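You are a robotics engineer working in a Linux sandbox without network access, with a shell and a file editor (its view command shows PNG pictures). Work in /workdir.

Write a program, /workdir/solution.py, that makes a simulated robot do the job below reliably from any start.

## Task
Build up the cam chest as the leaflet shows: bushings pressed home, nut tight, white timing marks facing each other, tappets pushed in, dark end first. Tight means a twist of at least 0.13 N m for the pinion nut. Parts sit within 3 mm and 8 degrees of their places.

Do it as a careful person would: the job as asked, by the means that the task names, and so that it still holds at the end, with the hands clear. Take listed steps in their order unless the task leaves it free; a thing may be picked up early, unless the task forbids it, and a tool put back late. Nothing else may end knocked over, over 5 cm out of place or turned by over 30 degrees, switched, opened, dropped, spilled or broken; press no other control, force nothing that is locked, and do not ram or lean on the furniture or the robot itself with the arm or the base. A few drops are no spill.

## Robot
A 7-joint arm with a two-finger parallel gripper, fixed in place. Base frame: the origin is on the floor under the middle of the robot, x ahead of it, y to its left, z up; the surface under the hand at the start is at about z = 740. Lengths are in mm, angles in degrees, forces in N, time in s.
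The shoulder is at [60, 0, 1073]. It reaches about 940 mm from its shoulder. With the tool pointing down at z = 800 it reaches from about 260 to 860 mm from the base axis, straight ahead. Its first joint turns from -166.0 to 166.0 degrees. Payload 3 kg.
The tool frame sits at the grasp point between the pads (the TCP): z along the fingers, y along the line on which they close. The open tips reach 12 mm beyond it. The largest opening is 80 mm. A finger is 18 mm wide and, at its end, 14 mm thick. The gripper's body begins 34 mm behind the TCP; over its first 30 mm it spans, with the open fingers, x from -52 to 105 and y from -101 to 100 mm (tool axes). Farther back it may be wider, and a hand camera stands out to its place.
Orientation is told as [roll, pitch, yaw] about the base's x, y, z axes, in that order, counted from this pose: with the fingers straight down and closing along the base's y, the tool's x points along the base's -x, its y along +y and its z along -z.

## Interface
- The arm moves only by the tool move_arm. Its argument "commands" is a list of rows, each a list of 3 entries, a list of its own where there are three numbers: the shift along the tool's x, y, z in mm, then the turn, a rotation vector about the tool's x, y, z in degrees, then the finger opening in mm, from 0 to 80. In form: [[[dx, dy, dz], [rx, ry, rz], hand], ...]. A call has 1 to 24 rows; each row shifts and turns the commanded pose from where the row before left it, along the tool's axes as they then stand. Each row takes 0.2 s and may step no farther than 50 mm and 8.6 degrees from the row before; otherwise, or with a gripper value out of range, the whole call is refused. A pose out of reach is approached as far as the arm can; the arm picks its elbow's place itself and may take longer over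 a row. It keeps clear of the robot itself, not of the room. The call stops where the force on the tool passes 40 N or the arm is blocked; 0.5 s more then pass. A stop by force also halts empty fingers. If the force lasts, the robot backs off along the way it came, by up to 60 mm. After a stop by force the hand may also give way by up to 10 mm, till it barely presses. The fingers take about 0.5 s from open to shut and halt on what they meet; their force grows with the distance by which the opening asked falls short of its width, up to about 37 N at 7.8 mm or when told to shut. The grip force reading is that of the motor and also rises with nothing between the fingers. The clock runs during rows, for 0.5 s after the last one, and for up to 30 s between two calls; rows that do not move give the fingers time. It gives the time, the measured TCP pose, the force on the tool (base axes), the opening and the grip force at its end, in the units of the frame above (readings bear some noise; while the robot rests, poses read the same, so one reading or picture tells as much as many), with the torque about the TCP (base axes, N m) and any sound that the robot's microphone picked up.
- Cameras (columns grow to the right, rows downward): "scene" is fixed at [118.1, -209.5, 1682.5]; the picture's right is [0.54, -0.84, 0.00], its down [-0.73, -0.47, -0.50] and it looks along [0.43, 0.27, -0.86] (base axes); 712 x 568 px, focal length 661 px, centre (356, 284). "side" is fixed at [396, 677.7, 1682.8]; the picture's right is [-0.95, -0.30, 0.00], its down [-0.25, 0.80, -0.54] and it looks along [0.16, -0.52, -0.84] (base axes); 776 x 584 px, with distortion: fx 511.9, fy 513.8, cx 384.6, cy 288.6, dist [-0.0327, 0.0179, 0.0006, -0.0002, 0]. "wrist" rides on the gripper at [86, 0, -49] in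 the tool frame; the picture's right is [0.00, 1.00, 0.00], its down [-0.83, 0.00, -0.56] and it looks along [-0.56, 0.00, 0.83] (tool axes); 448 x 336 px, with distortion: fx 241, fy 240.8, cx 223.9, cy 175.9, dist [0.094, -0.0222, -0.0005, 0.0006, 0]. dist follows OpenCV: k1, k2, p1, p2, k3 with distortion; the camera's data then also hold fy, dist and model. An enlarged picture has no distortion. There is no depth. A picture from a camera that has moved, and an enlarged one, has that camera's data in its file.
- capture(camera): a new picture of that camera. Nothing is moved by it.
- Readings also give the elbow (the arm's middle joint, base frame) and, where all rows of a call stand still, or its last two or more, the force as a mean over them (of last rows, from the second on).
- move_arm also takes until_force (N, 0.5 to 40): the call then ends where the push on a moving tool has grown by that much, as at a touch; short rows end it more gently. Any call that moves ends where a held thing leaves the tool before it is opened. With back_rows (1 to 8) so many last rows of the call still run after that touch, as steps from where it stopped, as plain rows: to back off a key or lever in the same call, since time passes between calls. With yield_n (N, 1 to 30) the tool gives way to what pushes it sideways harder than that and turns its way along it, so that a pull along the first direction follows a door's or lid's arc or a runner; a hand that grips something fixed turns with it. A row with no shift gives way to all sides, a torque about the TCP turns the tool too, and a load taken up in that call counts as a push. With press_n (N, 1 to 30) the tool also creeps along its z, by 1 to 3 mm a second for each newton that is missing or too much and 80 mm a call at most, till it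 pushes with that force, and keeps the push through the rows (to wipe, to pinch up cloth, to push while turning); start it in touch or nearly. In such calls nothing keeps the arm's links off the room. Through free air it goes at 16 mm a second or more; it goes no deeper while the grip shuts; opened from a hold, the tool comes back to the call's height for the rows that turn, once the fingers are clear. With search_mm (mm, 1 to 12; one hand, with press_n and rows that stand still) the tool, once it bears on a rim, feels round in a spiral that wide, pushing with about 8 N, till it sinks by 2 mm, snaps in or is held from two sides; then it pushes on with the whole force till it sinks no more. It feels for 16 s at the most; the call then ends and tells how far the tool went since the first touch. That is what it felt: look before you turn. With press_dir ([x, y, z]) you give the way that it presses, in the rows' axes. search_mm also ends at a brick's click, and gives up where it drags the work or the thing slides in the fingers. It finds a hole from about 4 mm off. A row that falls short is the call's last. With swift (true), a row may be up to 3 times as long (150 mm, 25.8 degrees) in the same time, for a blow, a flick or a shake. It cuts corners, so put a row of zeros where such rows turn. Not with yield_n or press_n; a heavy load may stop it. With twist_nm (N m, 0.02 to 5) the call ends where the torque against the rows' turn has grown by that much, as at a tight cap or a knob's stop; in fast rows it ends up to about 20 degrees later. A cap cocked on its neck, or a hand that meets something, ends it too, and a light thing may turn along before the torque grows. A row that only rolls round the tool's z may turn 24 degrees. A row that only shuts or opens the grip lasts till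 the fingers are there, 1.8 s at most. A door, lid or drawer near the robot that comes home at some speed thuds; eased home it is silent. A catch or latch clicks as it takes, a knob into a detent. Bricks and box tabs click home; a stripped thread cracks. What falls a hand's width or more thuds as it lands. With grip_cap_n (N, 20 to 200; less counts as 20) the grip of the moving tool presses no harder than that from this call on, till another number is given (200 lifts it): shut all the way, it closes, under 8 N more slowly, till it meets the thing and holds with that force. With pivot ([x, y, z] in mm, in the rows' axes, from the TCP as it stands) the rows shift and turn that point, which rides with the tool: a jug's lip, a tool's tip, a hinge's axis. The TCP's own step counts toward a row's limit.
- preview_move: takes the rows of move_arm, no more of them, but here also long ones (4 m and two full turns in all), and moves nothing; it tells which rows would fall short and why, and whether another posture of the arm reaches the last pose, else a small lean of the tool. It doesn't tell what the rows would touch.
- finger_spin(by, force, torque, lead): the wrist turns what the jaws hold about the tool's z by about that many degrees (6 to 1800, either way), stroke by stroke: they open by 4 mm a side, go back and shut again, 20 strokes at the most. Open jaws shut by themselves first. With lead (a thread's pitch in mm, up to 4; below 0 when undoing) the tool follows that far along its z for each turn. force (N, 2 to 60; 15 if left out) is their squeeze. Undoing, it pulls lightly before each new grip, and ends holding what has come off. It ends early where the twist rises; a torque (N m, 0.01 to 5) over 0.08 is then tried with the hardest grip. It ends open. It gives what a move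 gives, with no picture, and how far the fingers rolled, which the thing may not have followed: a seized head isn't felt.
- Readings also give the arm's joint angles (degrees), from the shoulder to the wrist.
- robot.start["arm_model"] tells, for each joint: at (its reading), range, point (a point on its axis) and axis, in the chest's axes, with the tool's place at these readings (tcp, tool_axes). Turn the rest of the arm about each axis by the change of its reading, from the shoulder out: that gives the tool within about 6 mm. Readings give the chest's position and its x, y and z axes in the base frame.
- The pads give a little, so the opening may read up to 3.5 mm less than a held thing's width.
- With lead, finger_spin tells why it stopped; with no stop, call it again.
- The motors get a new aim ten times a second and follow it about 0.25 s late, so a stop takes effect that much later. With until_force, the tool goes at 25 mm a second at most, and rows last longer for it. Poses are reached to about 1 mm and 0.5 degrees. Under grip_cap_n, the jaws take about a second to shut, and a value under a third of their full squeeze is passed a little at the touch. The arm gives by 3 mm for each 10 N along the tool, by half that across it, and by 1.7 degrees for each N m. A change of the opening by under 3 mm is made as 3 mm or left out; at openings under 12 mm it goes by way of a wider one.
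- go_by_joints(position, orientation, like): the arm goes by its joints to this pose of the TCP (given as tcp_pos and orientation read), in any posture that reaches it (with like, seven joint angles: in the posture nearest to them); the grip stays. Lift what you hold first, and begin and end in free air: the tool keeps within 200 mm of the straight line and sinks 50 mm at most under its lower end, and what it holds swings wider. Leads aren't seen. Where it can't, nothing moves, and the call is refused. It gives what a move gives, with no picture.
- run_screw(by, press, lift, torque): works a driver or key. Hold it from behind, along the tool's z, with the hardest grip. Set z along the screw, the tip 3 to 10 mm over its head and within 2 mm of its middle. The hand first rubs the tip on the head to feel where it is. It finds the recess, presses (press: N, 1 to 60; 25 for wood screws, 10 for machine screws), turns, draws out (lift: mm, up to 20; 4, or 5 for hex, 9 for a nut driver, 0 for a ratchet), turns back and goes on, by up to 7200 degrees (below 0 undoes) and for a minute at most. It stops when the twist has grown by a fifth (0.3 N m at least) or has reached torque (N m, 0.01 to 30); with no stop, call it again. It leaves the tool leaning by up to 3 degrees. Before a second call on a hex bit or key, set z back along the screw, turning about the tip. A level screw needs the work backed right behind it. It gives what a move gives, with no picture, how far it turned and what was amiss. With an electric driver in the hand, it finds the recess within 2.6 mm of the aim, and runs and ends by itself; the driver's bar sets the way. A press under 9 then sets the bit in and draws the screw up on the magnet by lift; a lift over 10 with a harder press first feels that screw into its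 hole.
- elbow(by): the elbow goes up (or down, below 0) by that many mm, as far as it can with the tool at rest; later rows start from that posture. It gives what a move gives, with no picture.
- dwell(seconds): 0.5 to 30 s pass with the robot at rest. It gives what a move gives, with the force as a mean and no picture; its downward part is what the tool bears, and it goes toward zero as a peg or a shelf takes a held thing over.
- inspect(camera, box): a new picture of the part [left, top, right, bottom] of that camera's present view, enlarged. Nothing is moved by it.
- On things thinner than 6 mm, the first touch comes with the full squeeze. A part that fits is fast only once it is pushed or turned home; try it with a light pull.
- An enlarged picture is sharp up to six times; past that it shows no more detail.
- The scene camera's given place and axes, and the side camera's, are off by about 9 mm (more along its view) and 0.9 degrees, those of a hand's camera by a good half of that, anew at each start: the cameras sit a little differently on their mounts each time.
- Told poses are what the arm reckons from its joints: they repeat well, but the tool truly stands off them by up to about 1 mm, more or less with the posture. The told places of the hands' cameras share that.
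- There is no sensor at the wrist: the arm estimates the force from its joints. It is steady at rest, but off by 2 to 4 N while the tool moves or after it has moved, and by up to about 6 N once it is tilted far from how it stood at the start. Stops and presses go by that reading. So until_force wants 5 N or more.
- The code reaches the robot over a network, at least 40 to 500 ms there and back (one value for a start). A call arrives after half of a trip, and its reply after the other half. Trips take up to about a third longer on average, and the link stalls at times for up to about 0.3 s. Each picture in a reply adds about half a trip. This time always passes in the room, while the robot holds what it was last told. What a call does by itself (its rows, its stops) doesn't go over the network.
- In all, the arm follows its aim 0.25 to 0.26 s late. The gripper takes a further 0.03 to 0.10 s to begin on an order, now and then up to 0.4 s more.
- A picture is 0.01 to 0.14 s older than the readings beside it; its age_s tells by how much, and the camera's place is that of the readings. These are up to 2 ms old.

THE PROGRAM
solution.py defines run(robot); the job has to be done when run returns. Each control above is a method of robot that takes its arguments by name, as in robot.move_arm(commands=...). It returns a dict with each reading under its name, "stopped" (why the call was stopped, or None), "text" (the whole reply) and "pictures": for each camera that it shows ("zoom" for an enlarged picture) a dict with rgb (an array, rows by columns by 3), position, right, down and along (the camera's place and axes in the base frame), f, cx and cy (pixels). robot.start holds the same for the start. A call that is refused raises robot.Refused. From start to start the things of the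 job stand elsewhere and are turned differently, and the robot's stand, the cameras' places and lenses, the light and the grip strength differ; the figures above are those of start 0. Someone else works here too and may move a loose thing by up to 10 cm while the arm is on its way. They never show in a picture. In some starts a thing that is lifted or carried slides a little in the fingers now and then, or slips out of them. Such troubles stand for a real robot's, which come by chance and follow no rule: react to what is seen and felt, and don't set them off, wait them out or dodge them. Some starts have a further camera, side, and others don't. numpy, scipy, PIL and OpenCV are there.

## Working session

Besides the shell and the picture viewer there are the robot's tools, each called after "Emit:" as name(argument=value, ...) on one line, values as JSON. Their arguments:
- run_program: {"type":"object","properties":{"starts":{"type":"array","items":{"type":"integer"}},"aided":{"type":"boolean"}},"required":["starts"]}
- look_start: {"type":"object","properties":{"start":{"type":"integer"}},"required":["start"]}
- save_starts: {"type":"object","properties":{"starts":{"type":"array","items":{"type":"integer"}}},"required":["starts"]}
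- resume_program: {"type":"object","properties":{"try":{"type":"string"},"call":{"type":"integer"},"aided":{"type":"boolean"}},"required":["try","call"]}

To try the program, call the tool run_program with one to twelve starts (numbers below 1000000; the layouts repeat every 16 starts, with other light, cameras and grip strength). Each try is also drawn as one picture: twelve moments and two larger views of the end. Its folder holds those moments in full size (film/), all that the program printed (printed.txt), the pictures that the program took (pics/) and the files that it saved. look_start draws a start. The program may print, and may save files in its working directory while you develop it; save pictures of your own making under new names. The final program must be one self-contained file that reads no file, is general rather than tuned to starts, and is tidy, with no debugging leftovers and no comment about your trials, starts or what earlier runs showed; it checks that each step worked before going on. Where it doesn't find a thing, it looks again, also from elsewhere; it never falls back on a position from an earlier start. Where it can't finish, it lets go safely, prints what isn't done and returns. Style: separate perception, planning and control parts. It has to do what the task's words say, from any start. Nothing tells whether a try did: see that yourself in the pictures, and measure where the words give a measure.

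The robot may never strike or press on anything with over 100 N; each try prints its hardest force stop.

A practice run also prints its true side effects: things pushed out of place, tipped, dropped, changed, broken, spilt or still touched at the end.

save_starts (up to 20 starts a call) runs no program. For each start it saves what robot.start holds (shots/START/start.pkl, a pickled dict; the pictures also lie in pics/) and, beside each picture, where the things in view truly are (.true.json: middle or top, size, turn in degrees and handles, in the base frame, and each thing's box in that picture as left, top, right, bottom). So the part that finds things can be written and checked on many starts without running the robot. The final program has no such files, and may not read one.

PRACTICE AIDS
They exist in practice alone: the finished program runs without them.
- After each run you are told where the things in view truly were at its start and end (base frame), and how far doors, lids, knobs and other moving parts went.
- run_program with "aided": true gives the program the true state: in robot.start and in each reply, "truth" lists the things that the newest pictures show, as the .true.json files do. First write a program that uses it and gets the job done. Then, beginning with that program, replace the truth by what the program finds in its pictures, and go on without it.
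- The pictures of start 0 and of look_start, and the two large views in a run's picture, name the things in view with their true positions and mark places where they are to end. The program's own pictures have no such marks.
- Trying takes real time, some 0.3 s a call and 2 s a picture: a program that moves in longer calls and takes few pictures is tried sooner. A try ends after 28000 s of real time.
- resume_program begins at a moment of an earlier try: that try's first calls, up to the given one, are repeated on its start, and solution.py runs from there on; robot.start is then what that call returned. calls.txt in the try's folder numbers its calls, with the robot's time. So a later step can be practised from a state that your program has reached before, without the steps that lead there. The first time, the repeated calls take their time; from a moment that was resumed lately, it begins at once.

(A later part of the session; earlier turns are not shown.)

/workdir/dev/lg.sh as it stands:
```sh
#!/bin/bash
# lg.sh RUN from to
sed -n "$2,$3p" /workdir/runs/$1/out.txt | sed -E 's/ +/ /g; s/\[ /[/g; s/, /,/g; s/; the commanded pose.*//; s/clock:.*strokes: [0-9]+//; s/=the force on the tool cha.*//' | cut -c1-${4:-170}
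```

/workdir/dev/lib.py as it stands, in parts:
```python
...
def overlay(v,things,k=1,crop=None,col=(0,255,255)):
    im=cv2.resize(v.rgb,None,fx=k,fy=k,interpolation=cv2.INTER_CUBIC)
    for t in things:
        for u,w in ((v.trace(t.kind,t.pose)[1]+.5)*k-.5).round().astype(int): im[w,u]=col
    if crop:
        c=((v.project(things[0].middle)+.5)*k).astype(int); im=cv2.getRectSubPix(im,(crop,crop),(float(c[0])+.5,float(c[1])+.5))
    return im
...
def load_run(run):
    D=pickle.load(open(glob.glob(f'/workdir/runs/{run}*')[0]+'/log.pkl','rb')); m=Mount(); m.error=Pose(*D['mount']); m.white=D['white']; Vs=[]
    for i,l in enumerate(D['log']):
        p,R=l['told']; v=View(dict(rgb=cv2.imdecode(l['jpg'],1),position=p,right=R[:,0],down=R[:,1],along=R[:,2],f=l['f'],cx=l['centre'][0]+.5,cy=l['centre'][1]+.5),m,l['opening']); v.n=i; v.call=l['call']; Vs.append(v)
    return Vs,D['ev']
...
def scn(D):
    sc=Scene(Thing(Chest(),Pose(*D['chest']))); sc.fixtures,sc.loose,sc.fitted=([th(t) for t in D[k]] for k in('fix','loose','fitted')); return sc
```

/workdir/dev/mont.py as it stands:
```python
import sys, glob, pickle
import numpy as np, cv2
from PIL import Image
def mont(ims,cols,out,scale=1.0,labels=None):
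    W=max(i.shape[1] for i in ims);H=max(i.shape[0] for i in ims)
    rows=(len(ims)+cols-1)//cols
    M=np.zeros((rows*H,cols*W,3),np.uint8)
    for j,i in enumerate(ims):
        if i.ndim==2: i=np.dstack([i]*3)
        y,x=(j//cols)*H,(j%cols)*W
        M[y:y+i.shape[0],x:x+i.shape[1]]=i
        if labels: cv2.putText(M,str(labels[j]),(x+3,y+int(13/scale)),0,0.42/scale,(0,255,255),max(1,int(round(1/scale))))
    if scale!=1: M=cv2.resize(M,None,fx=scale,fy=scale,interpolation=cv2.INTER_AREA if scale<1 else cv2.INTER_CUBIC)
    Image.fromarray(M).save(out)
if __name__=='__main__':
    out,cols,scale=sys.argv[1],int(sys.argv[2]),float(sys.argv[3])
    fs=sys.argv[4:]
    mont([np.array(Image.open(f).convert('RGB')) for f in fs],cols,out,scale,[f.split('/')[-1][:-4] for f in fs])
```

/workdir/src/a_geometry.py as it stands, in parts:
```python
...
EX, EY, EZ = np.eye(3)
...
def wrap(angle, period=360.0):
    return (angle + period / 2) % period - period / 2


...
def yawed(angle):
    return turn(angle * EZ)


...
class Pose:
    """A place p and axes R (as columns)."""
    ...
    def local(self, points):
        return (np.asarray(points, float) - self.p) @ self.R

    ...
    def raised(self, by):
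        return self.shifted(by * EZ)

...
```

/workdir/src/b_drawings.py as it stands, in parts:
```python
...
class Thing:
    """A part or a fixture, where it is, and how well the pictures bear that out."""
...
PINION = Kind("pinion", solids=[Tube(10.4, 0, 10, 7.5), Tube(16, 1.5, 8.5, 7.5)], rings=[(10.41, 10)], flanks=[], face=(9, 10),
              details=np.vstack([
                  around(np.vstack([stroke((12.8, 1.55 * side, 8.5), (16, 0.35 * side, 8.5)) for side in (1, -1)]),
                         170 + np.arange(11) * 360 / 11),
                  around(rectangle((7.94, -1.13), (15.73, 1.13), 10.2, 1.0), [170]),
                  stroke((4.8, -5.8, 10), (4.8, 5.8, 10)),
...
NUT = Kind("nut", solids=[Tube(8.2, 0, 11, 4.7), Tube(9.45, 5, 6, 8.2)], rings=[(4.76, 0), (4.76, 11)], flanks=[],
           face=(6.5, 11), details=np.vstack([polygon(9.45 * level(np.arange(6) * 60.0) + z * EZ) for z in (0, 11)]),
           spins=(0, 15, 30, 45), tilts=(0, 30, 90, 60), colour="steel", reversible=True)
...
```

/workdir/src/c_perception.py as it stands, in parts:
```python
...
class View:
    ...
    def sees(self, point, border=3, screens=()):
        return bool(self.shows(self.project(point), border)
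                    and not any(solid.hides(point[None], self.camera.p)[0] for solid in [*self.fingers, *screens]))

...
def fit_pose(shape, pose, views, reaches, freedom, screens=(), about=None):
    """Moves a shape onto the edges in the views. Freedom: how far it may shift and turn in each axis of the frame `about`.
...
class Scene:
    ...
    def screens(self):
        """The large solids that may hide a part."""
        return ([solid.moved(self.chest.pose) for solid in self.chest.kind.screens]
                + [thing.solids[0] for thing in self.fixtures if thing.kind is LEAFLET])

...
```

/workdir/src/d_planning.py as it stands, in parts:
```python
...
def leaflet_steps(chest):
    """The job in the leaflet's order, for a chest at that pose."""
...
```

```bash
cd /workdir; cd dev; python3 - <<'E'
from lib import *
Vs,E=load_run('012'); ids=[0,6,10,12,20,22,23,24,25,26,27]
mont([Vs[i].rgb for i in ids if i<len(Vs)],4,'/tmp/v.png',.7,[str(i) for i in ids])
E
ls ../runs/012_start1/pics | tail -12; grep -n "RES across 4" -A24 ../runs/012_start1/out.txt | sed -E 's/ +/ /g' | cut -c1-130
```

```text
158_zoom.json
158_zoom.png
159_wrist.json
159_wrist.png
183_zoom.json
183_zoom.png
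188_zoom.json
188_zoom.png
197_zoom.json
197_zoom.png
201_zoom.json
201_zoom.png
138:RES across 4 real bite 4.3 op 25.2 25.2 inhand [0.2 0. 7.9] 23 [('brass shim', None), ('brass shim', None), ('brass shim', Non
139- #126 135s <module>/mv [ 545.5 -337.3 765.9] e [ 0.7 0.2 -0.1] F [0.5, -0.4, -0.6] op 25.2 30.0 
140- #127 136s <module>/op [ 545.5 -337.3 765.9] e [ 0.5 0.2 -0.1] F [0.1, -0.8, 0.0] op 32.2 0.1 
141- #128 137s <module>/op [ 545.4 -337.3 765.9] e [ 0.3 0.1 -0.1] F [0.0, -0.8, 0.2] op 32.2 0.1 
142- #129 138s <module>/mv [ 544.5 -337.2 790.4] e [-0.3 0.3 -0.3] F [0.3, -0.9, 0.9] op 32.2 0.1 
143- #130 140s <module>/rise [ 544.4 -337.6 940.9] e [-0.3 -0.2 0.5] F [-0.4, 0.8, 0.0] op 32.2 0.0 
144- #131 142s <module>/travel [ 544.5 -337.1 940.5] e [-0.3 0.4 0.1] F [0.8, -0.2, -0.4] op 32.2 0.0 
145- #132 144s <module>/mv [ 544.6 -338.1 790.7] e [-0.2 -0.6 -0. ] F [0.7, -0.6, 0.3] op 32.2 0.1 
146- #133 146s <module>/feel [7] [ 544.9 -337.3 765.6] e [ 0.1 0.2 -0.1] F [0.2, -0.3, 1.0] op 32.2 0.1 
147- #134 148s <module>/op [ 544.9 -337.4 765.6] e [ 0.1 0.1 -0.1] F [0.1, -0.5, 1.0] op 25.9 29.6 
148- #135 148s <module>/op [ 544.9 -337.4 765.6] e [ 0.1 0. -0.1] F [0.1, -0.2, 0.9] op 25.9 30.0 
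149- #136 149s <module>/mv [ 544.7 -337.3 805.4] e [-0.1 0.2 -0.3] F [-0.3, -0.8, 0.2] op 25.9 30.2 
150- #137 151s <module>/mv [ 613.2 -350. 804.8] e [-0.4 0.5 -0.9] F [-1.0, 0.4, 1.1] op 25.9 30.3 
151- #138 154s <module>/feel [7] [ 613.3 -350.4 753.3] e [-0.3 0.1 -0.4] F [0.6, 0.5, 0.5] op 25.9 29.8 
152- #139 155s <module>/op [ 613.3 -350.4 753.4] e [-0.2 0.1 -0.2] F [0.8, 0.5, 0.6] op 39.9 0.0 
153- #140 156s <module>/op [ 613.3 -350.4 753.3] e [-0.1 0.1 -0.3] F [0.7, 0.4, 0.7] op 39.9 0.0 
154- #141 158s <module>/rise [ 613.2 -349.9 940.6] e [-0.2 0.6 0.2] F [1.2, 0.2, 0.6] op 39.9 0.1 
155- #142 159s <module>/travel [ 546. -336.9 940.3] e [-0.4 0.3 -0.1] F [-0.4, -0.4, 0.4] op 39.9 0.1 
156- #143 160s <module>/op [ 546.4 -337. 940.6] e [0.1 0.1 0.2] F [0.3, -0.7, 0.4] op 31.9 0.1 
157- #144 161s <module>/op [ 546.4 -337. 940.5] e [0.1 0.1 0.1] F [0.2, -0.8, 0.3] op 31.9 0.1 
158- #145 162s <module>/mv [ 546.6 -338.4 788.8] e [ 0.2 -1.2 0.1] F [-0.3, -0.5, 0.8] op 31.9 0.0 
159- #147 165s <module>/feel [7] [ 545.8 -337.6 762.9] e [-0.6 -0.4 -0.8] F [-0.7, -0.2, 0.5] op 31.9 0.0 
160- #148 166s <module>/op [ 545.9 -337.5 763. ] e [-0.4 -0.2 -0.5] F [-0.5, 0.1, 0.7] op 16.9 30.4 
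161- #149 167s <module>/op [ 545.9 -337.6 763. ] e [-0.3 -0.2 -0.4] F [-0.5, -0.1, 0.8] op 16.9 30.3 
162-RES pedestal 0 16.9
```

View /tmp/v.png

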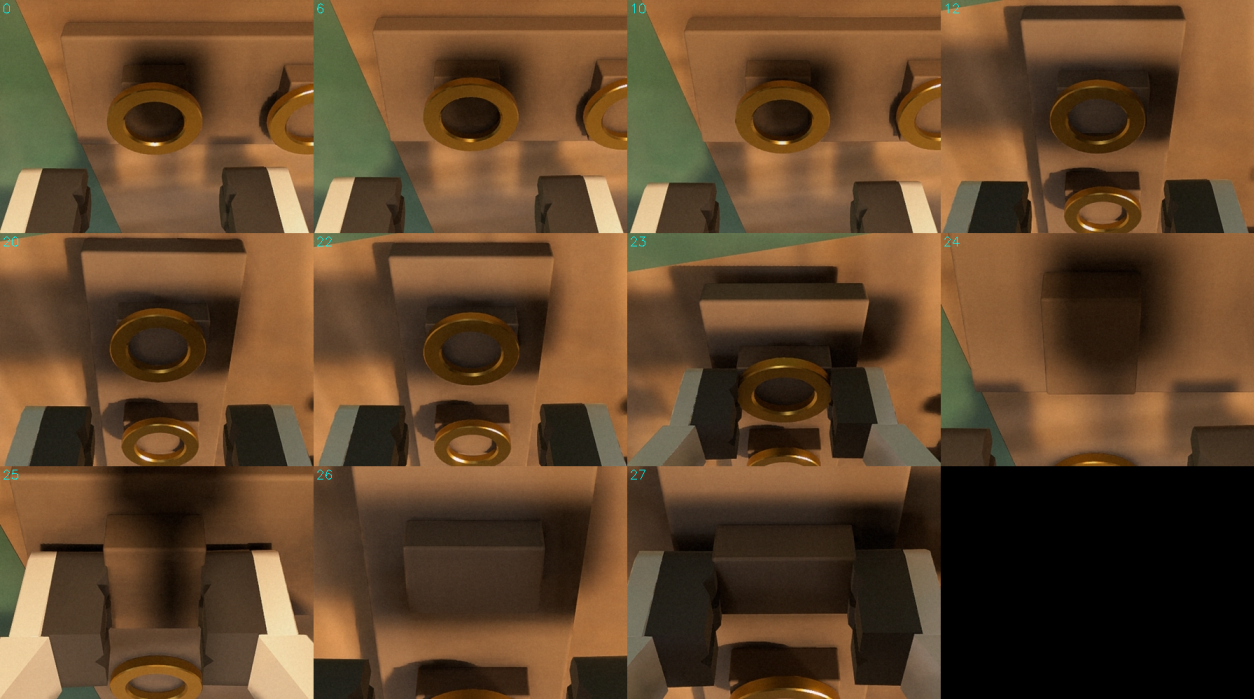

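```bash
cd /workdir && dev/lg.sh 011_start3 112 226 150 | grep -v "refit\|set_opening\|rise"
```

```text
 #177 266s pick [626.8 478.7 791.3] e [0.3 -0.2 -0.2] F [-0.8,0.4,1.0] op 32.8 0.0 
 #179 269s pick/feel [7] [626.7 478.6 763.2] e [0.3 -0.2 -0.3] F [0.0,0.9,1.2] op 32.8 0.1 
 #181 272s pick [626.8 479.1 785.6] e [0.3 0.3 0.1] F [0.0,0.5,-0.5] op 24.4 27.1 
blue bushing: the arm was stopped: stopped in row 6: the held thing left the tool
 #183 275s back_out [626.6 478.7 915.5] e [0.2 0.1 -0.1] F [0.9,0.4,0.2] op 0.0 20.7 
 #185 278s back_out [626.4 478.7 939.5] e [-0.1 0.1 -0.1] F [0.7,0.0,0.0] op 5.9 0.0 
 #188 282s search/look_round/travel [585.3 443.8 918.1] e [0.4 0.2 0.2] F [-0.3,1.1,0.1] op 80.1 0.1 
 #190 286s search/look_round/travel [662. 436.7 917.6] e [0.1 -0.4 -0.3] F [0.6,0.6,0.8] op 80.1 0.1 
 #192 292s search/look_round/travel [591.5 521.1 918.1] e [0.1 0.5 0.2] F [-0.2,0.1,0.3] op 80.1 0.0 
 stock [98] 3 0s bush(47,458,10 t0 0.66) | doubt
 plan bush(47,458,10 t0 0.66) 1s ('bushing','picktilt 0','lean 0','bite 4.0','final')
 #194 298s pick/travel [628.9 477.3 939.7] e [0.5 0.2 -0.2] F [0.3,1.0,0.6] op 80.1 0.1 
 #197 302s pick [628.5 477.1 791.4] e [0.1 -0. -0.1] F [1.4,0.5,0.9] op 32.5 0.0 
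 #199 305s pick/feel [7] [628.5 477.2 763.6] e [0.3 0.2 0. ] F [-0.4,-0.1,0.9] op 32.5 0.0 
 #201 308s pick [628.1 477. 785.1] e [-0.3 -0.1 -0.5] F [0.8,0.2,0.7] op 24.4 26.9 
 inhand bushing 103 at [0.1 -0. 7.7] d [-0.1 -0. -0.2] [-0. 0.7 0. ] sup 0.58 | free [-1.7 -0. 0.9] [-0. 0.1 0. ] 0.71 10
 #204 314s slide_in/offer/carry/travel [601.4 -59.6 939.8] e [0.1 0.6 -0.1] F [1.2,-0.1,-0.1] op 24.4 26.8 
 #205 316s slide_in/offer [600.8 -60.2 831.2] e [-0.5 0. -0.1] F [-0.2,0.8,-0.7] op 24.4 26.6 
 inhand bushing 104 at [-0. -0. 7.8] d [-0.1 -0. 0.1] [-0. -0.2 0. ] sup 0.64 | free [-1.6 -0. 1.1] [-0. -0.6 0. ] 0.78 10
 #207 318s slide_in/offer/feel [10] [601. -60.7 806.4] e [-0.2 -0.4 0. ] F [1.5,-0.3,0.9] op 24.4 27.1 
 #208 322s slide_in/ease_in/feel [7] [600.9 -60.8 792.8] e [-0.3 -0.5 0. ] F [0.7,0.3,0.9] op 24.4 27.3 
 inhand bushing 105 at [-0. -0. 7.9] d [-0. 0. 0.1] [-0. 0.3 0. ] sup 0.45 | free [-0.4 0. 0.3] [-0. 0.1 0. ] 0.46 10
 #211 325s release [600.9 -60.2 817. ] e [-0. 0.4 0.2] F [0.5,0.8,1.2] op 32.5 0.0 
 #213 328s press_bushing [601.1 -60.3 806.3] e [-0.2 -0.1 -0.2] F [0.5,0.0,1.6] op 12.3 0.1 
 #214 333s press_bushing/feel [30] [600.8 -59.8 800.2] e [-0.5 0.4 16.7] F [-1.4,0.0,5.2] op 12.3 0.0 heard=snap stopped in row 20
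 HOME True bushing [106] [-0.08 0.03 -0.4 ] [-0. -0.2 -0.1] 0.81
STEP worm cpu 84
 plan worm(-150,-207,15 t0 0.70) 1s ('worm','picktilt 0','lean 0','bite 6.0','final')
 #217 337s pick/travel [428.6 -188.2 940.3] e [-0.4 0.3 0.4] F [0.8,-0.5,0.9] op 12.3 0.1 
 #220 341s pick [428.8 -188.5 796.7] e [-0.2 -0. -0.2] F [1.1,0.3,0.9] op 33.3 0.1 
 #222 344s pick/feel [7] [429.4 -188.8 769.3] e [0. -0.5 0.4] F [0.4,0.5,0.9] op 33.3 0.0 
 #224 347s pick [428.8 -188.2 791.1] e [-0.6 0.3 0.1] F [-0.8,0.3,0.0] op 26.6 27.0 
 inhand worm 109 at [-0. -0. 6.4] d [-0. -0. 0.3] [-0. 0.5 0. ] sup 0.67 | free [-0.1 -0. 0.3] [-0. 0.5 0. ] 0.67 10
 #227 353s slide_in/offer/carry/travel [621.2 39.9 939.7] e [-0.3 0.3 -0.2] F [0.0,0.3,0.0] op 26.6 27.0 
 #228 354s slide_in/offer [621.9 39.7 892.4] e [0.4 0.1 0. ] F [-0.2,0.2,-0.5] op 26.6 26.8 
 inhand worm 110 at [-0.1 -0. 6.5] d [-0. 0. 0.] [-0.1 0. 0. ] sup 0.81 | free [-0. 0. 0.] [-0.1 0. 0. ] 0.81 10
 #230 356s slide_in/offer/feel [10] [621.6 39.4 867.8] e [0.1 -0.2 0.4] F [0.6,-0.4,0.2] op 26.6 27.0 
 #231 362s slide_in/ease_in/feel [7] [621.6 39.7 838.3] e [0.1 0.1 -0.7] F [0.5,0.1,0.4] op 26.6 26.9 
 #232 368s slide_in/ease_in/feel [7] [621.1 40.1 810.3] e [-0.4 0.5 -0.3] F [0.2,-0.8,0.0] op 26.6 27.1 
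 #233 369s slide_in/ease_in/feel [7] [621. 40.1 809. ] e [-0.5 0.5 -0.4] F [-0.1,-0.9,0.1] op 26.6 26.9 
 inhand worm 111 at [-0.1 -0. 6.5] d [-0. -0. 0.] [0. 0.1 -0. ] sup 0.79 | free [-0.4 -0. 0.3] [0.1 0.3 -0. ] 0.80 10
 #236 372s release [621. 40.1 833.4] e [-0.4 0.4 0.2] F [-0.1,-0.3,-0.5] op 32.8 0.1 
 HOME True worm [112] [0.03 0.05 -0.1 ] [-0.1 0.1 0. ] 0.79
STEP pinion cpu 85
 plan pini(165,-289,4 t0 0.48) 0s ('pinion','picktilt 0','lean 0','bite 3.3','final')
 #239 378s pick/travel [745.5 -270.2 939.7] e [0.3 -0.1 -0.2] F [0.1,0.5,0.2] op 32.8 0.0 
 #242 381s pick [745.3 -270.1 781.4] e [0.1 -0. -0.2] F [0.3,0.1,2.0] op 38.6 0.0 
 #244 385s pick/feel [7] [745.3 -270. 753.8] e [0.1 0.1 0.1] F [0.4,0.6,1.8] op 38.6 0.0 
 #246 388s pick [745.1 -269.7 775.2] e [-0.1 0.4 -0.6] F [1.2,-0.3,-0.1] op 30.5 27.0 
 inhand pinion 115 at [0.1 0. 9.1] d [-0. 0. 0.2] [0. 0.3 -0.1] sup 0.57 | free [-0.3 0. 0.4] [0. 0.2 -0.2] 0.58 10
 #249 394s slide_in/offer/carry/travel [621. 39.3 940.4] e [-0.4 -0.3 0.5] F [0.0,-1.3,0.5] op 30.5 26.6 
 #250 396s slide_in/offer [621.3 39. 877.6] e [-0.1 -0.6 0.6] F [-0.6,-0.1,0.3] op 30.5 26.6 
 inhand pinion 116 at [0.1 0.1 9.1] d [-0. 0. -0.] [-0. -0.4 -0. ] sup 0.50 | free [-0.3 0. 0.1] [-0. -0.6 -0.2] 0.50 10
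 #252 398s slide_in/offer/feel [10] [621. 39.5 851.6] e [-0.4 -0. -0.4] F [0.3,-0.4,0.4] op 30.5 27.0 
 #253 404s slide_in/ease_in/feel [7] [621.4 39.7 825. ] e [0. 0.2 0. ] F [0.2,0.2,2.3] op 30.5 27.2 
 inhand pinion 117 at [0.1 0.1 8.9] d [-0. 0. -0.1] [-0. 0.1 -0. ] sup 0.54 | free [-0.1 0. -0.1] [-0. -0.2 0.1] 0.54 10
 #256 407s release [621.1 39.8 847.8] e [-0.2 0.2 -0.9] F [0.5,-0.4,0.7] op 38.6 0.1 
 HOME False pinion [118] [0.14 -0.04 0.42] [0. 0.2 -32.2] 0.53
 HOME False pinion [] [0. 0. 0.] [0. 0. 0.] 0.00
pinion: it isn't seen in its place
 #260 412s back_out [621.3 39.1 939.5] e [0. -0.3 -0.3] F [0.0,-0.2,1.4] op 79.8 0.0 
 #261 413s back_out [621.2 39. 963.9] e [-0.1 -0.3 0.2] F [0.5,0.3,0.8] op 79.8 0.2 
 stock [] 0 0s | doubt
 stock [] 0 0s | doubt
 #263 422s search/sweep_bench/travel [620. 17.5 995.4] e [0. 0. 0.6] F [0.4,0.4,0.5] op 79.8 0.0 
 #268 426s search/sweep_bench/travel [622.5 173.6 994.4] e [0.1 -0.6 -0.4] F [-0.4,-0.5,0.1] op 79.8 0.1 
 #273 428s search/sweep_bench/travel [626.5 314. 994.7] e [-0.1 -0.7 -0.1] F [-0.2,-1.4,0.5] op 79.8 0.1 
 #278 432s search/sweep_bench/travel [632. 447.5 994.1] e [0.8 -0.6 -0.7] F [-0.7,0.9,1.3] op 79.8 0.2 
 #283 439s search/sweep_bench/travel [454.1 469.7 1000.4] e [0.5 -0.7 -0.1] F [0.8,0.4,0.6] op 79.8 0.0 
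 #288 442s search/sweep_bench/travel [505.1 379.3 1000.5] e [-0.1 -1.3 0. ] F [1.1,0.5,0.4] op 79.8 0.1 
 #293 445s search/sweep_bench/travel [507.9 201.5 1000.3] e [0.3 -0.9 -0.2] F [1.0,0.9,1.5] op 79.8 0.0 
 #298 449s search/sweep_bench/travel [509.1 22.3 1000.4] e [0.3 1.6 -0.1] F [0.8,-0.6,0.1] op 79.8 0.1 
 #303 452s search/sweep_bench/travel [507.8 -160.8 1001. ] e [0.2 0.7 0.5] F [1.0,0.1,0.3] op 79.8 0.2 
 #308 455s search/sweep_bench/travel [504.7 -340.1 1000.2] e [-0.3 0.5 -0.3] F [-1.5,-0.1,1.6] op 79.8 0.1 
 #313 459s search/sweep_bench/travel [470.5 -456.5 1000.8] e [0.4 -0.1 0.3] F [-0.5,0.8,1.4] op 79.8 0.1 
 #318 466s search/sweep_bench/travel [629.3 -411.2 995. ] e [0.4 0.4 0.2] F [2.2,-0.3,-0.6] op 79.8 0.1 
 #323 469s search/sweep_bench/travel [624.6 -277.8 995.2] e [-0.1 1. 0.4] F [1.7,-0.8,0.1] op 79.8 0.1 
 #328 473s search/sweep_bench/travel [621. -139.8 994.6] e [-0.2 -0.9 -0.2] F [1.7,0.4,0.1] op 79.8 0.2 
 stock [119] 56 21s pini(40,199,25 t180 0.51) | doubt
 plan None 3s None
Stopped,as no pinion can be reached. Not done: pinion,nut,yellow cam gear,red cam gear,green cam gear,blue cam gear,red shim,yellow shim,green shim,bl
```

```bash
cd /workdir && ls runs/011_start3/ov | tail -12; python3 dev/mont.py /tmp/v.png 3 0.66 $(ls runs/011_start3/ov/* | tail -6)
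```

```text
107_refit.jpg
108_refit.jpg
109_hand.jpg
110_hand.jpg
111_hand.jpg
112_home.jpg
113_refit.jpg
114_refit.jpg
115_hand.jpg
116_hand.jpg
117_hand.jpg
118_home.jpg
```

View /tmp/v.png

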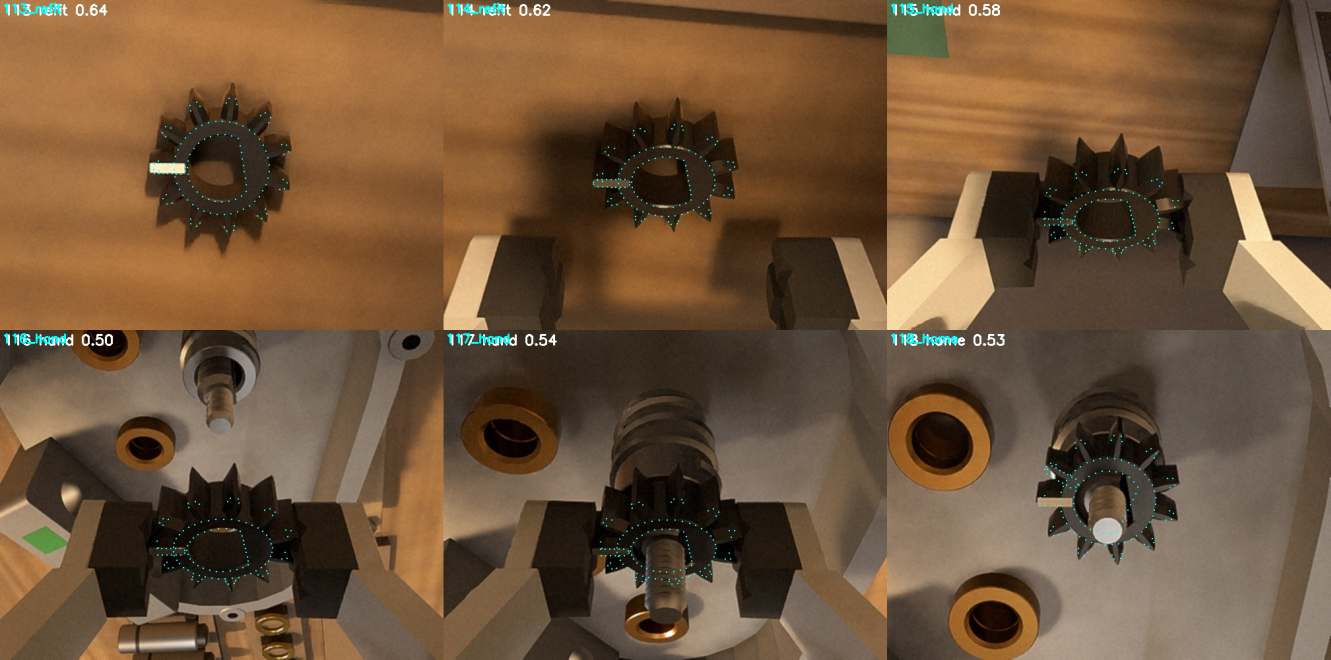

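```bash
cd /workdir/dev && cat > t22.py <<'E'
from lib import *
R2=(2,1.5,1.5,1,1,.7,.5,.4,.4); ims=[]
for run in sys.argv[1:]:
    Vs,E=load_run(run); sc=scn([e for e in E if 'scene' in e][-1]['scene']); st=[s for s in leaflet_steps(sc.chest.pose) if s.kind is PINION][0]; o=[]
    ids=[(e['views'][0],e['ev'][:2]+' '+e['part'][0][:6]) for e in E if e['ev'] in('home','hand') and e['views'] and e['part'][0] in('pinion','nut','yellow cam gear','red cam gear')] if run!='010' else [(n,'') for n in (116,123,124,125,126)]
    for n,tag in ids:
        v=Vs[n]
        if not v.sees(st.home@(10*EZ),20): continue
        scr=sc.screens()+([] if 'pinion' in tag else Thing(NUT,st.home.raised(10)).solids)
        b=max((fit_pose(PINION,st.home@Pose(R=yawed(a)),[v],R2,(1,1,.2,.2,.2,8),scr) for a in (-8,0,8)),key=lambda f:f[1])
        if b[1]>.25: o.append('%d %s: %.1f %s %.2f'%(n,tag,wrap(b[0].yaw-st.home.yaw),st.home.local(b[0].p)[:2].round(1),b[1]))
        if tag=='ho nut' or (n==126 and not tag): ims.append(overlay(v,[Thing(PINION,b[0])],1.6,330))
    print(run,*o,sep=' | ')
mont(ims,4,'/tmp/v.png')
E
OMP_NUM_THREADS=1 timeout 300 python3 t22.py 010 011_start1/ 011_start6 011_start12 2>&1 | tail -8; sed -i 's#glob.glob(f./workdir/runs/{run}\*.)\[0\]#sorted(glob.glob(f"/workdir/runs/{run}*"),key=len)[0]#' lib.py;  OMP_NUM_THREADS=1 timeout 300 python3 t22.py 010 011_start1 011_start6 011_start12
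```

```text
Traceback (most recent call last):
  File "/workdir/dev/t22.py", line 4, in <module>
    Vs,E=load_run(run); sc=scn([e for e in E if 'scene' in e][-1]['scene']); st=[s for s in leaflet_steps(sc.chest.pose) if s.kind is PINION][0]; o=[]
         ~~~~~~~~^^^^^
  File "/workdir/dev/lib.py", line 36, in load_run
    D=pickle.load(open(glob.glob(f'/workdir/runs/{run}*')[0]+'/log.pkl','rb')); m=Mount(); m.error=Pose(*D['mount']); m.white=D['white']; Vs=[]
                  ~~~~^^^^^^^^^^^^^^^^^^^^^^^^^^^^^^^^^^^^^^^^^^^^^^^^^^^^^^^
FileNotFoundError: [Errno 2] No such file or directory: '/workdir/runs/011_start1/film/log.pkl'
010 | 116 : 3.2 [ 0.3 -0.3] 0.41 | 123 : 1.0 [ 0.  -0.5] 0.47 | 124 : -0.2 [-0.1 -0.6] 0.50 | 125 : 1.5 [ 0.1 -0.3] 0.49 | 126 : 1.6 [ 0.1 -0.3] 0.57
011_start1 | 116 ha pinion: 0.2 [0.3 0. ] 0.51 | 117 ho pinion: 0.2 [0.4 0.2] 0.59 | 122 ha nut: 0.5 [-0.  -0.2] 0.51 | 123 ho nut: -3.1 [0.4 0.2] 0.56 | 127 ha yellow: -3.3 [-0.1 -0.1] 0.46 | 128 ha yellow: -0.9 [-0.2 -0.2] 0.51 | 129 ho yellow: -2.5 [0.1 0.1] 0.53 | 133 ha red ca: -2.0 [ 0.1 -0.2] 0.39 | 135 ho red ca: -4.7 [-0.1 -0.3] 0.47
011_start6 | 121 ha pinion: 1.6 [ 0.3 -0.1] 0.54 | 122 ho pinion: 0.1 [0.1 0.1] 0.63 | 127 ha nut: 4.3 [0.3 0.1] 0.50 | 128 ho nut: -4.4 [ 0.3 -0.1] 0.55 | 139 ha yellow: -4.9 [ 0.3 -0.1] 0.64 | 140 ha yellow: -5.1 [ 0.6 -0.1] 0.71 | 141 ho yellow: -4.7 [ 0.5 -0.5] 0.66 | 150 ha red ca: -4.5 [-0.  -0.3] 0.42 | 151 ha red ca: -5.6 [ 0.4 -0.3] 0.44 | 152 ho red ca: -4.8 [ 0.3 -0. ] 0.53
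011_start12 | 109 ha pinion: -0.0 [ 0.2 -0.1] 0.53 | 110 ho pinion: 0.6 [ 0.1 -0.1] 0.65 | 122 ha nut: 1.4 [ 0.  -0.2] 0.52 | 123 ho nut: -7.7 [ 0.5 -0.3] 0.54 | 127 ha yellow: -7.3 [ 0.2 -0.1] 0.28 | 128 ha yellow: -6.9 [ 0.3 -0.2] 0.33 | 129 ho yellow: -8.3 [ 0.1 -0.2] 0.44 | 134 ha red ca: -7.8 [ 0.2 -0. ] 0.34
```

View /tmp/v.png

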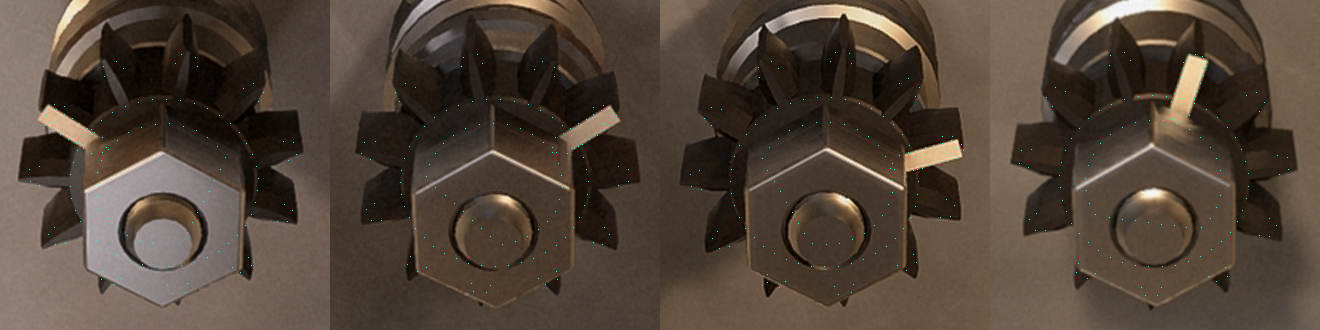

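```bash
cd /workdir
dev/lg.sh 011_start6 24 48 150 | grep -v "set_opening\|rise\|travel"; echo; dev/lg.sh 011_start6 243 335 150 | grep -v "rise\|look_round"
```

```text
 plan bush(-135,424,10 t0 0.65) 1s ('bushing','picktilt 0','lean 0','bite 4.0','final')
 refit bushing [75] d [-0.17 0.13 -0.07] [-0. -0. -0.] sup 0.71
 #100 98s pick [557.9 -69.7 791.9] e [0.2 0.2 0.1] F [0.5,-2.1,-2.6] op 32.5 0.1 
 refit bushing [76] d [0.42 0.05 -0. ] [0. -0. -0.] sup 0.06
red bushing: the bushing isn't where it was
 #102 99s back_out [557.6 -69.6 792. ] e [-0.1 0.2 0.2] F [1.0,-2.1,-2.4] op 32.5 0.1 
 #104 102s back_out [557.6 -69.6 815.4] e [-0.1 0.1 -0.5] F [1.6,0.0,-1.7] op 38.6 0.1 
 stock [77] 3 0s bush(-143,481,9 t0 0.65) | doubt
 plan bush(-143,481,9 t0 0.65) 1s ('bushing','picktilt 0','lean 0','bite 4.0','final')
 refit bushing [80] d [0.02 -0.2 0. ] [0. 0. 0.] sup 0.73
 #116 126s pick [592.6 -24.1 791.4] e [0.6 0.2 0. ] F [0.2,-1.7,0.7] op 32.5 0.0 
 refit bushing [81] d [0.11 -0.07 -0. ] [0. -0. 0.] sup 0.66
 refit bushing [80,81] d [0.05 -0.13 -0. ] [0. -0. 0.] sup 0.70
 #118 129s pick/feel [7] [592.1 -24.1 763.2] e [0.1 0.3 -0.2] F [0.1,-0.4,1.0] op 32.5 0.0 

 HOME True nut [128] [-0. 0.01 0.07] [-0. 0. -0.4] 0.85
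STEP yellow cam gear cpu 88
 plan yell(-103,261,24 t59 0.49) 0s ('yellow cam gear','picktilt 39','lean 30','bite 7.0','final')
 #298 578s pick/travel [441. -172.4 939.9] e [-0.1 -0.1 0.1] F [-0.7,-1.8,1.3] op 27.7 0.2 
 #299 579s pick/set_opening [441. -172.3 939.9] e [-0. 0. 0.1] F [-0.7,-2.0,1.3] op 23.8 0.1 
 refit yellow cam gear [129] d [-0.28 -0.13 -0.32] [-0.4 -0.5 -0.2] sup 0.60
 #301 581s pick [441.3 -172.1 803.1] e [0.2 0.2 -0. ] F [-1.3,-1.9,1.6] op 23.8 0.1 
 refit yellow cam gear [130] d [0.27 -0.89 -0.12] [-0.1 -0.2 -0.5] sup 0.62
 refit yellow cam gear [129,130] d [0.32 -0.71 -0.11] [-0.2 -0.2 -0.3] sup 0.64
 #303 584s pick/feel [7] [446.5 -190. 781.1] e [-0.3 -0. -0.3] F [0.6,0.1,1.9] op 23.8 0.0 
 #304 585s pick/set_opening [446.4 -189.9 781.1] e [-0.3 0.1 -0.2] F [0.4,0.2,2.0] op 15.7 32.2 
 #305 586s pick [447.1 -190.2 802.4] e [0.5 -0.3 -0.9] F [-0.9,-2.2,-2.2] op 15.7 31.8 
 inhand yellow cam gear 131 at [-0.5 -0.1 5.9] d [-0. -0.1 1. ] [0.1 0.3 -0. ] sup 0.70 | free [-0.3 -0.1 1.2] [0.1 0.3 0. ] 0.71 10
yellow cam gear: there is no clear way to the next pose
 #308 589s back_out [446.5 -189.6 939.5] e [-0.1 0.3 -0.3] F [-0.7,-0.3,-1.5] op 15.7 31.8 
 #309 590s back_out [446.6 -189.4 963.5] e [0. 0.4 -0.2] F [-0.3,-2.1,-2.2] op 15.7 31.4 
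 #311 592s back_out/put_down/carry/travel [446.3 -189.1 939.7] e [0.2 0.2 -0.1] F [-0.3,-0.8,0.4] op 15.7 32.3 
 inhand yellow cam gear 132 at [-0.6 -0.1 5.9] d [-0. -0. 0.] [0. 0. 0.] sup 0.71 | free [-0.3 -0. 0.2] [0. 0.1 0.1] 0.70 10
 #313 594s back_out/put_down [445.6 -189. 806.2] e [-0.5 0.2 -0.1] F [-1.3,-3.0,-1.3] op 15.7 31.8 
 #314 599s back_out/put_down/feel [7] [446.3 -188.3 782.3] e [0.2 0.9 -0. ] F [-0.9,-2.1,-0.9] op 15.7 32.5 
 #315 600s back_out/put_down/release/set_opening [446.4 -188.4 782.4] e [0.3 0.6 0.1] F [-1.1,-2.4,1.7] op 23.5 0.1 
 #316 601s back_out/put_down/release [441.2 -173.9 800.8] e [-0.3 0.2 0.1] F [-0.3,-1.7,1.9] op 23.5 0.0 
 stock [133] 3 1s yell(-104,259,24 t59 0.53) | doubt
 plan yell(-104,259,24 t59 0.53) 0s ('yellow cam gear','picktilt 35','lean 30','bite 7.0','final')
 #325 626s pick/travel [438.3 -175.1 940. ] e [-0.1 -0.5 0.2] F [-1.2,-2.5,1.8] op 80.1 0.1 
 #326 627s pick/set_opening [438.4 -175. 940. ] e [0. -0.3 0.2] F [-1.2,-2.5,1.8] op 23.5 0.1 
 refit yellow cam gear [136] d [-0.65 -0.19 -0.25] [-0.2 -0.5 -0.2] sup 0.60
 #328 629s pick [438.8 -174.8 804.4] e [0.4 -0.2 0. ] F [-1.0,-2.5,2.2] op 23.5 0.1 
 refit yellow cam gear [137] d [0.38 -0.83 0.05] [0.3 -0.1 -0. ] sup 0.63
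 refit yellow cam gear [136,137] d [-0.35 -0.37 -0.06] [0.1 -0.3 -0.1] sup 0.64
 #330 632s pick/feel [7] [444.9 -189.8 781.8] e [0.7 0.4 0.2] F [-0.5,-2.3,1.8] op 23.5 0.0 
 #331 633s pick/set_opening [444.7 -190. 781.9] e [0.3 0.1 0.3] F [-1.0,-2.7,3.9] op 15.4 31.8 
 #332 634s pick [444.9 -189.5 803.7] e [0.5 0.6 -0. ] F [-0.7,-1.2,-2.1] op 15.4 32.0 
 inhand yellow cam gear 138 at [0.4 -0.1 6.1] d [-0.1 -0.1 0.8] [0.2 0.6 -0.3] sup 0.57 | free [-1. -0.1 1.5] [0.2 0.9 -0. ] 0.67 10
 #335 643s slide_in/offer/carry/travel [370.8 -443.6 939.9] e [0. 0. 0.1] F [0.7,-1.3,-0.8] op 15.4 32.3 
 #336 644s slide_in/offer [370.3 -443.9 884.8] e [-0.5 -0.3 0.4] F [0.0,-0.9,-1.0] op 15.4 31.9 
 inhand yellow cam gear 139 at [0.2 -0.1 6.3] d [-0.2 -0.1 0.3] [0.1 -0.2 -0.1] sup 0.59 | free [-1.2 -0.1 1.1] [0.2 0.1 0.2] 0.71 10
 #338 646s slide_in/offer/feel [10] [370.6 -443.9 859.3] e [-0.1 -0.3 -0.5] F [-1.4,-2.0,-0.4] op 15.4 32.1 
 #339 650s slide_in/ease_in/feel [7] [370.6 -443.5 840.2] e [-0.1 0.1 0.6] F [0.6,-0.8,-1.1] op 15.4 31.5 
 inhand yellow cam gear 140 at [0.1 -0.2 6.5] d [-0.1 -0. 0.1] [-0. 1.1 0.3] sup 0.64 | free [-0.8 -0. 0.7] [-0. 1.3 0.3] 0.71 10
 #341 651s release/set_opening [370.4 -443.2 840. ] e [-0.3 0.4 0.3] F [-2.1,-0.5,2.3] op 23.5 0.2 
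 #342 653s release [363.8 -433. 860.6] e [-0.6 0.4 -0. ] F [-0.5,-1.4,0.9] op 23.5 0.0 
 HOME True yellow cam gear [141] [0.02 -0.14 -2.46] [0.4 0. -0.3] 0.75
STEP red cam gear cpu 92
 plan red (74,155,33 t36 0.57) 0s ('red cam gear','picktilt 36','lean 0','bite 7.0','final')
 #345 662s pick/travel [497.2 -439.2 940.1] e [0.2 -0.4 0.3] F [2.0,0.6,-3.8] op 23.5 0.0 
 refit red cam gear [142] d [0.29 -0.13 -0.11] [0.3 -0.3 -0.4] sup 0.61
 #347 663s pick [497.6 -439. 821.2] e [0.6 -0.2 -0.2] F [1.2,-1.0,-2.2] op 23.5 0.1 
 refit red cam gear [143] d [0.22 0.01 -0.16] [0.3 -0.6 -0.6] sup 0.62
 refit red cam gear [142,143] d [0.24 -0.04 -0.12] [0.3 -0.4 -0.5] sup 0.62
 #349 666s pick/feel [7] [506. -424.2 798.4] e [0.2 0.6 -0.2] F [1.0,-0.2,-3.0] op 23.5 0.0 
 #350 667s pick/set_opening [505.9 -425.3 798.7] e [0. -0.6 0.2] F [1.4,-0.3,-3.4] op 15.7 31.9 
 #351 669s pick [505.5 -424.1 820.9] e [-0.4 0.7 0.3] F [1.6,0.3,-6.2] op 15.7 32.3 
red cam gear: the arm was stopped: stopped in row 3: the held thing left the tool
 #353 671s back_out [505.8 -424.5 898.4] e [0.1 -0.1 0.3] F [0.8,1.8,-2.0] op 0.0 24.5 
 #354 672s back_out/set_opening [505.8 -424.5 898.3] e [0.1 -0.1 0.1] F [0.7,1.7,-2.1] op 5.9 0.1 
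 #355 673s back_out [505.9 -424.3 922.1] e [0.2 0.1 -0.1] F [0.3,0.5,-3.1] op 5.9 0.0 
 stock [144] 3 2s red (47,165,32 t39 0.69) | doubt
 plan red (47,165,32 t39 0.69) 0s ('red cam gear','picktilt 30','lean 20','bite 7.0','final')
 #364 695s pick/travel [482.3 -358. 940.5] e [0.3 0.2 0.7] F [-0.3,-1.7,0.8] op 80.1 0.1 
 #365 697s pick/set_opening [482.2 -358.1 940.3] e [0.1 0.1 0.3] F [-0.2,-1.6,0.8] op 23.2 0.1 
 refit red cam gear [147] d [-0.29 -0.33 -0.19] [-3.2 1.4 2.8] sup 0.64
 #367 698s pick [481.5 -358.2 820.9] e [-0.5 0. -0.2] F [0.8,-0.9,2.5] op 23.2 0.0 
 refit red cam gear [148] d [-0.58 -0.15 0.19] [54.1 -35.7 -79. ] sup 0.54
 refit red cam gear [147,148] d [-0.2 -0.22 0.08] [-3.3 2.5 4.2] sup 0.66
 #369 701s pick/feel [7] [488. -371.2 797.2] e [-0.2 -0.1 0. ] F [-0.2,-1.6,2.2] op 23.2 0.1 
 #370 702s pick/set_opening [488. -371.2 797.2] e [-0.1 -0.1 0. ] F [-0.5,-1.8,3.4] op 15.7 31.7 
 #371 704s pick [487.8 -370.9 819.3] e [-0.3 0.2 0.1] F [-0.8,-1.7,-2.4] op 15.7 32.6 
 inhand red cam gear 149 at [-0.2 -0.1 6.3] d [0. -0.1 1.3] [0. -1.6 0.1] sup 0.52 | free [-0. -0.1 1.3] [0. -1.5 0.1] 0.52 10
 #374 708s slide_in/offer/carry/travel [425.6 -425.8 940. ] e [-0.2 0.5 0.2] F [-0.5,-1.9,-4.3] op 15.7 32.0 
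 #375 709s slide_in/offer [425.9 -426.5 885.5] e [0.1 -0.2 0.2] F [2.1,-2.4,-4.6] op 15.7 32.3 
 inhand red cam gear 150 at [-0.2 -0.1 6.5] d [-0. -0. 0.2] [-0. 0.4 0. ] sup 0.55 | free [-0.2 -0.1 0.4] [-0. 0.6 -0. ] 0.57 10
 #377 712s slide_in/offer/feel [10] [425.9 -425.9 860.4] e [0. 0.4 -0.2] F [2.1,-1.3,-4.7] op 15.7 31.8 
 #378 716s slide_in/ease_in/feel [7] [425.9 -426.6 840.5] e [0. -0.3 0.1] F [0.0,-1.4,-4.8] op 15.7 31.6 
 inhand red cam gear 151 at [-0.2 -0.1 6.5] d [-0. -0. -0.] [-0.1 -0.5 -0.1] sup 0.61 | free [-0.3 -0. 0.2] [-0.1 -0.3 -0.2] 0.62 10
 #380 717s release/set_opening [425.9 -426.6 840.6] e [0. -0.3 0.2] F [-0.4,-1.4,-2.3] op 23.5 0.2 
```

```bash
cd /workdir && for s in 1 3 6 12; do echo "== $s"; awk '/^STEP/{s=$2" "$3} /ease_in.*stopped/{c[s]++} END{for(k in c) printf "%s:%d ", k, c[k]; print ""}' runs/011_start$s/out.txt; done; dev/lg.sh 011_start12 364 392 150 | grep -v "rise\|look_round"
```

```text
== 1
blue bushing:2 red cam:1 
== 3
yellow bushing:1 
== 6
yellow shim:1 
== 12
yellow shim:48 
 #399 779s pick/set_opening [601.2 -322.6 940.1] e [0.1 0.1 0.2] F [-0.3,3.2,-2.0] op 31.5 0.2 
 refit shim [159] d [0.07 -0.1 -0.05] [0. 0. -0.] sup 0.78
 #401 781s pick [601.1 -322.4 794.8] e [0. 0.4 0. ] F [-0.5,0.5,-0.8] op 31.5 0.0 
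 refit shim [160] d [0.47 0.11 -0.1 ] [0. 0. -0.] sup 0.66
 refit shim [159,160] d [0.2 -0.08 0.02] [-0. 0. 0.] sup 0.70
 #403 784s pick/feel [7] [600.4 -322.6 766.6] e [-0.9 0.3 -0.2] F [0.4,1.6,-2.4] op 31.5 0.1 
 #404 786s pick/set_opening [600.6 -322.6 766.9] e [-0.5 0.2 0.1] F [0.6,1.6,-2.4] op 25.5 11.3 
 #405 787s pick [600.6 -322.5 788.9] e [-0.4 0.3 0.1] F [-0.9,2.5,-1.2] op 25.5 11.4 
 #406 788s pick/set_opening [600.6 -322.5 788.5] e [-0.3 0.2 -0.3] F [-0.8,2.5,-0.4] op 25.5 26.6 
 inhand shim 161 at [0.3 -0. 9.2] d [-0. -0. -0.7] [-0. 1.3 0. ] sup 0.70 | free [-0.9 -0. 0. ] [-0. 0.5 0. ] 0.71 10
 #409 793s slide_in/offer/carry/travel [579.7 -52.4 939.9] e [0.1 0. 0.1] F [-0.1,3.4,0.6] op 25.5 25.8 
 #410 795s slide_in/offer [579.9 -52.8 882.5] e [0.3 -0.4 0.5] F [0.2,2.2,-1.0] op 25.5 26.8 
 inhand shim 162 at [0.2 -0. 9.2] d [-0. -0. 0.] [0. -0.1 -0. ] sup 0.72 | free [-0.7 -0. 0.5] [0. -0.6 -0. ] 0.73 10
 #412 798s slide_in/offer/feel [10] [579.4 -52.4 870.1] e [-0.2 0.1 13.1] F [0.0,1.0,0.8] op 25.5 26.3 stopped in row 6
 #413 799s slide_in/ease_in/feel [7] [579.5 -52.4 870.1] e [-0.1 0.1 28.2] F [-0.4,1.3,0.8] op 25.5 26.7 stopped in row 4
 #414 800s slide_in/ease_in [579.4 -52.4 871.4] e [-0.2 0.1 -0.7] F [-1.1,1.4,-0.7] op 25.5 26.2 
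 #415 802s slide_in/ease_in/feel [7] [579.6 -52.7 870. ] e [0. -0.2 26.8] F [-0.5,3.8,0.9] op 25.5 26.2 stopped in row 6
 #416 803s slide_in/ease_in [579.5 -52.3 871.3] e [-0.1 0.2 -0.7] F [0.0,2.4,-1.4] op 25.5 26.1 
 #417 805s slide_in/ease_in/feel [7] [579.7 -52.1 870.2] e [0.1 0.4 27. ] F [-1.2,2.9,0.5] op 25.5 26.1 stopped in row 6
 #418 806s slide_in/ease_in [579.2 -52.8 871.4] e [-0.4 -0.3 -0.8] F [-2.0,2.1,-0.4] op 25.5 26.3 
 #419 808s slide_in/ease_in/feel [7] [580.1 -52.3 870. ] e [0.5 0.2 26.8] F [-1.0,2.1,-1.3] op 25.5 26.0 stopped in row 7
 #420 809s slide_in/ease_in [580.6 -51.7 871.9] e [0.4 0.2 -0.1] F [-0.5,0.6,-0.1] op 25.5 26.2 
 #421 811s slide_in/ease_in/feel [7] [581. -51.5 870. ] e [0.8 0.4 26.8] F [-0.6,1.0,1.9] op 25.5 26.2 stopped in row 6
 #422 812s slide_in/ease_in [578.4 -52.6 871.2] e [-0.6 0.4 -0.8] F [-0.6,1.2,-0.5] op 25.5 26.6 
 #423 814s slide_in/ease_in/feel [7] [579. -52.8 870. ] e [0.1 0.2 26.8] F [1.2,2.3,0.6] op 25.5 25.9 stopped in row 6
 #424 815s slide_in/ease_in [579.4 -51.9 871.8] e [0.3 -0.1 -0.2] F [-0.5,3.2,0.8] op 25.5 26.5 
 #425 817s slide_in/ease_in/feel [7] [579.6 -51.7 870.1] e [0.5 0.1 26.9] F [-0.5,2.5,1.8] op 25.5 26.6 stopped in row 6
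 #426 818s slide_in/ease_in [579.7 -52.6 871.8] e [-0.4 0.5 -0.3] F [-1.2,1.2,0.8] op 25.5 26.2 
```

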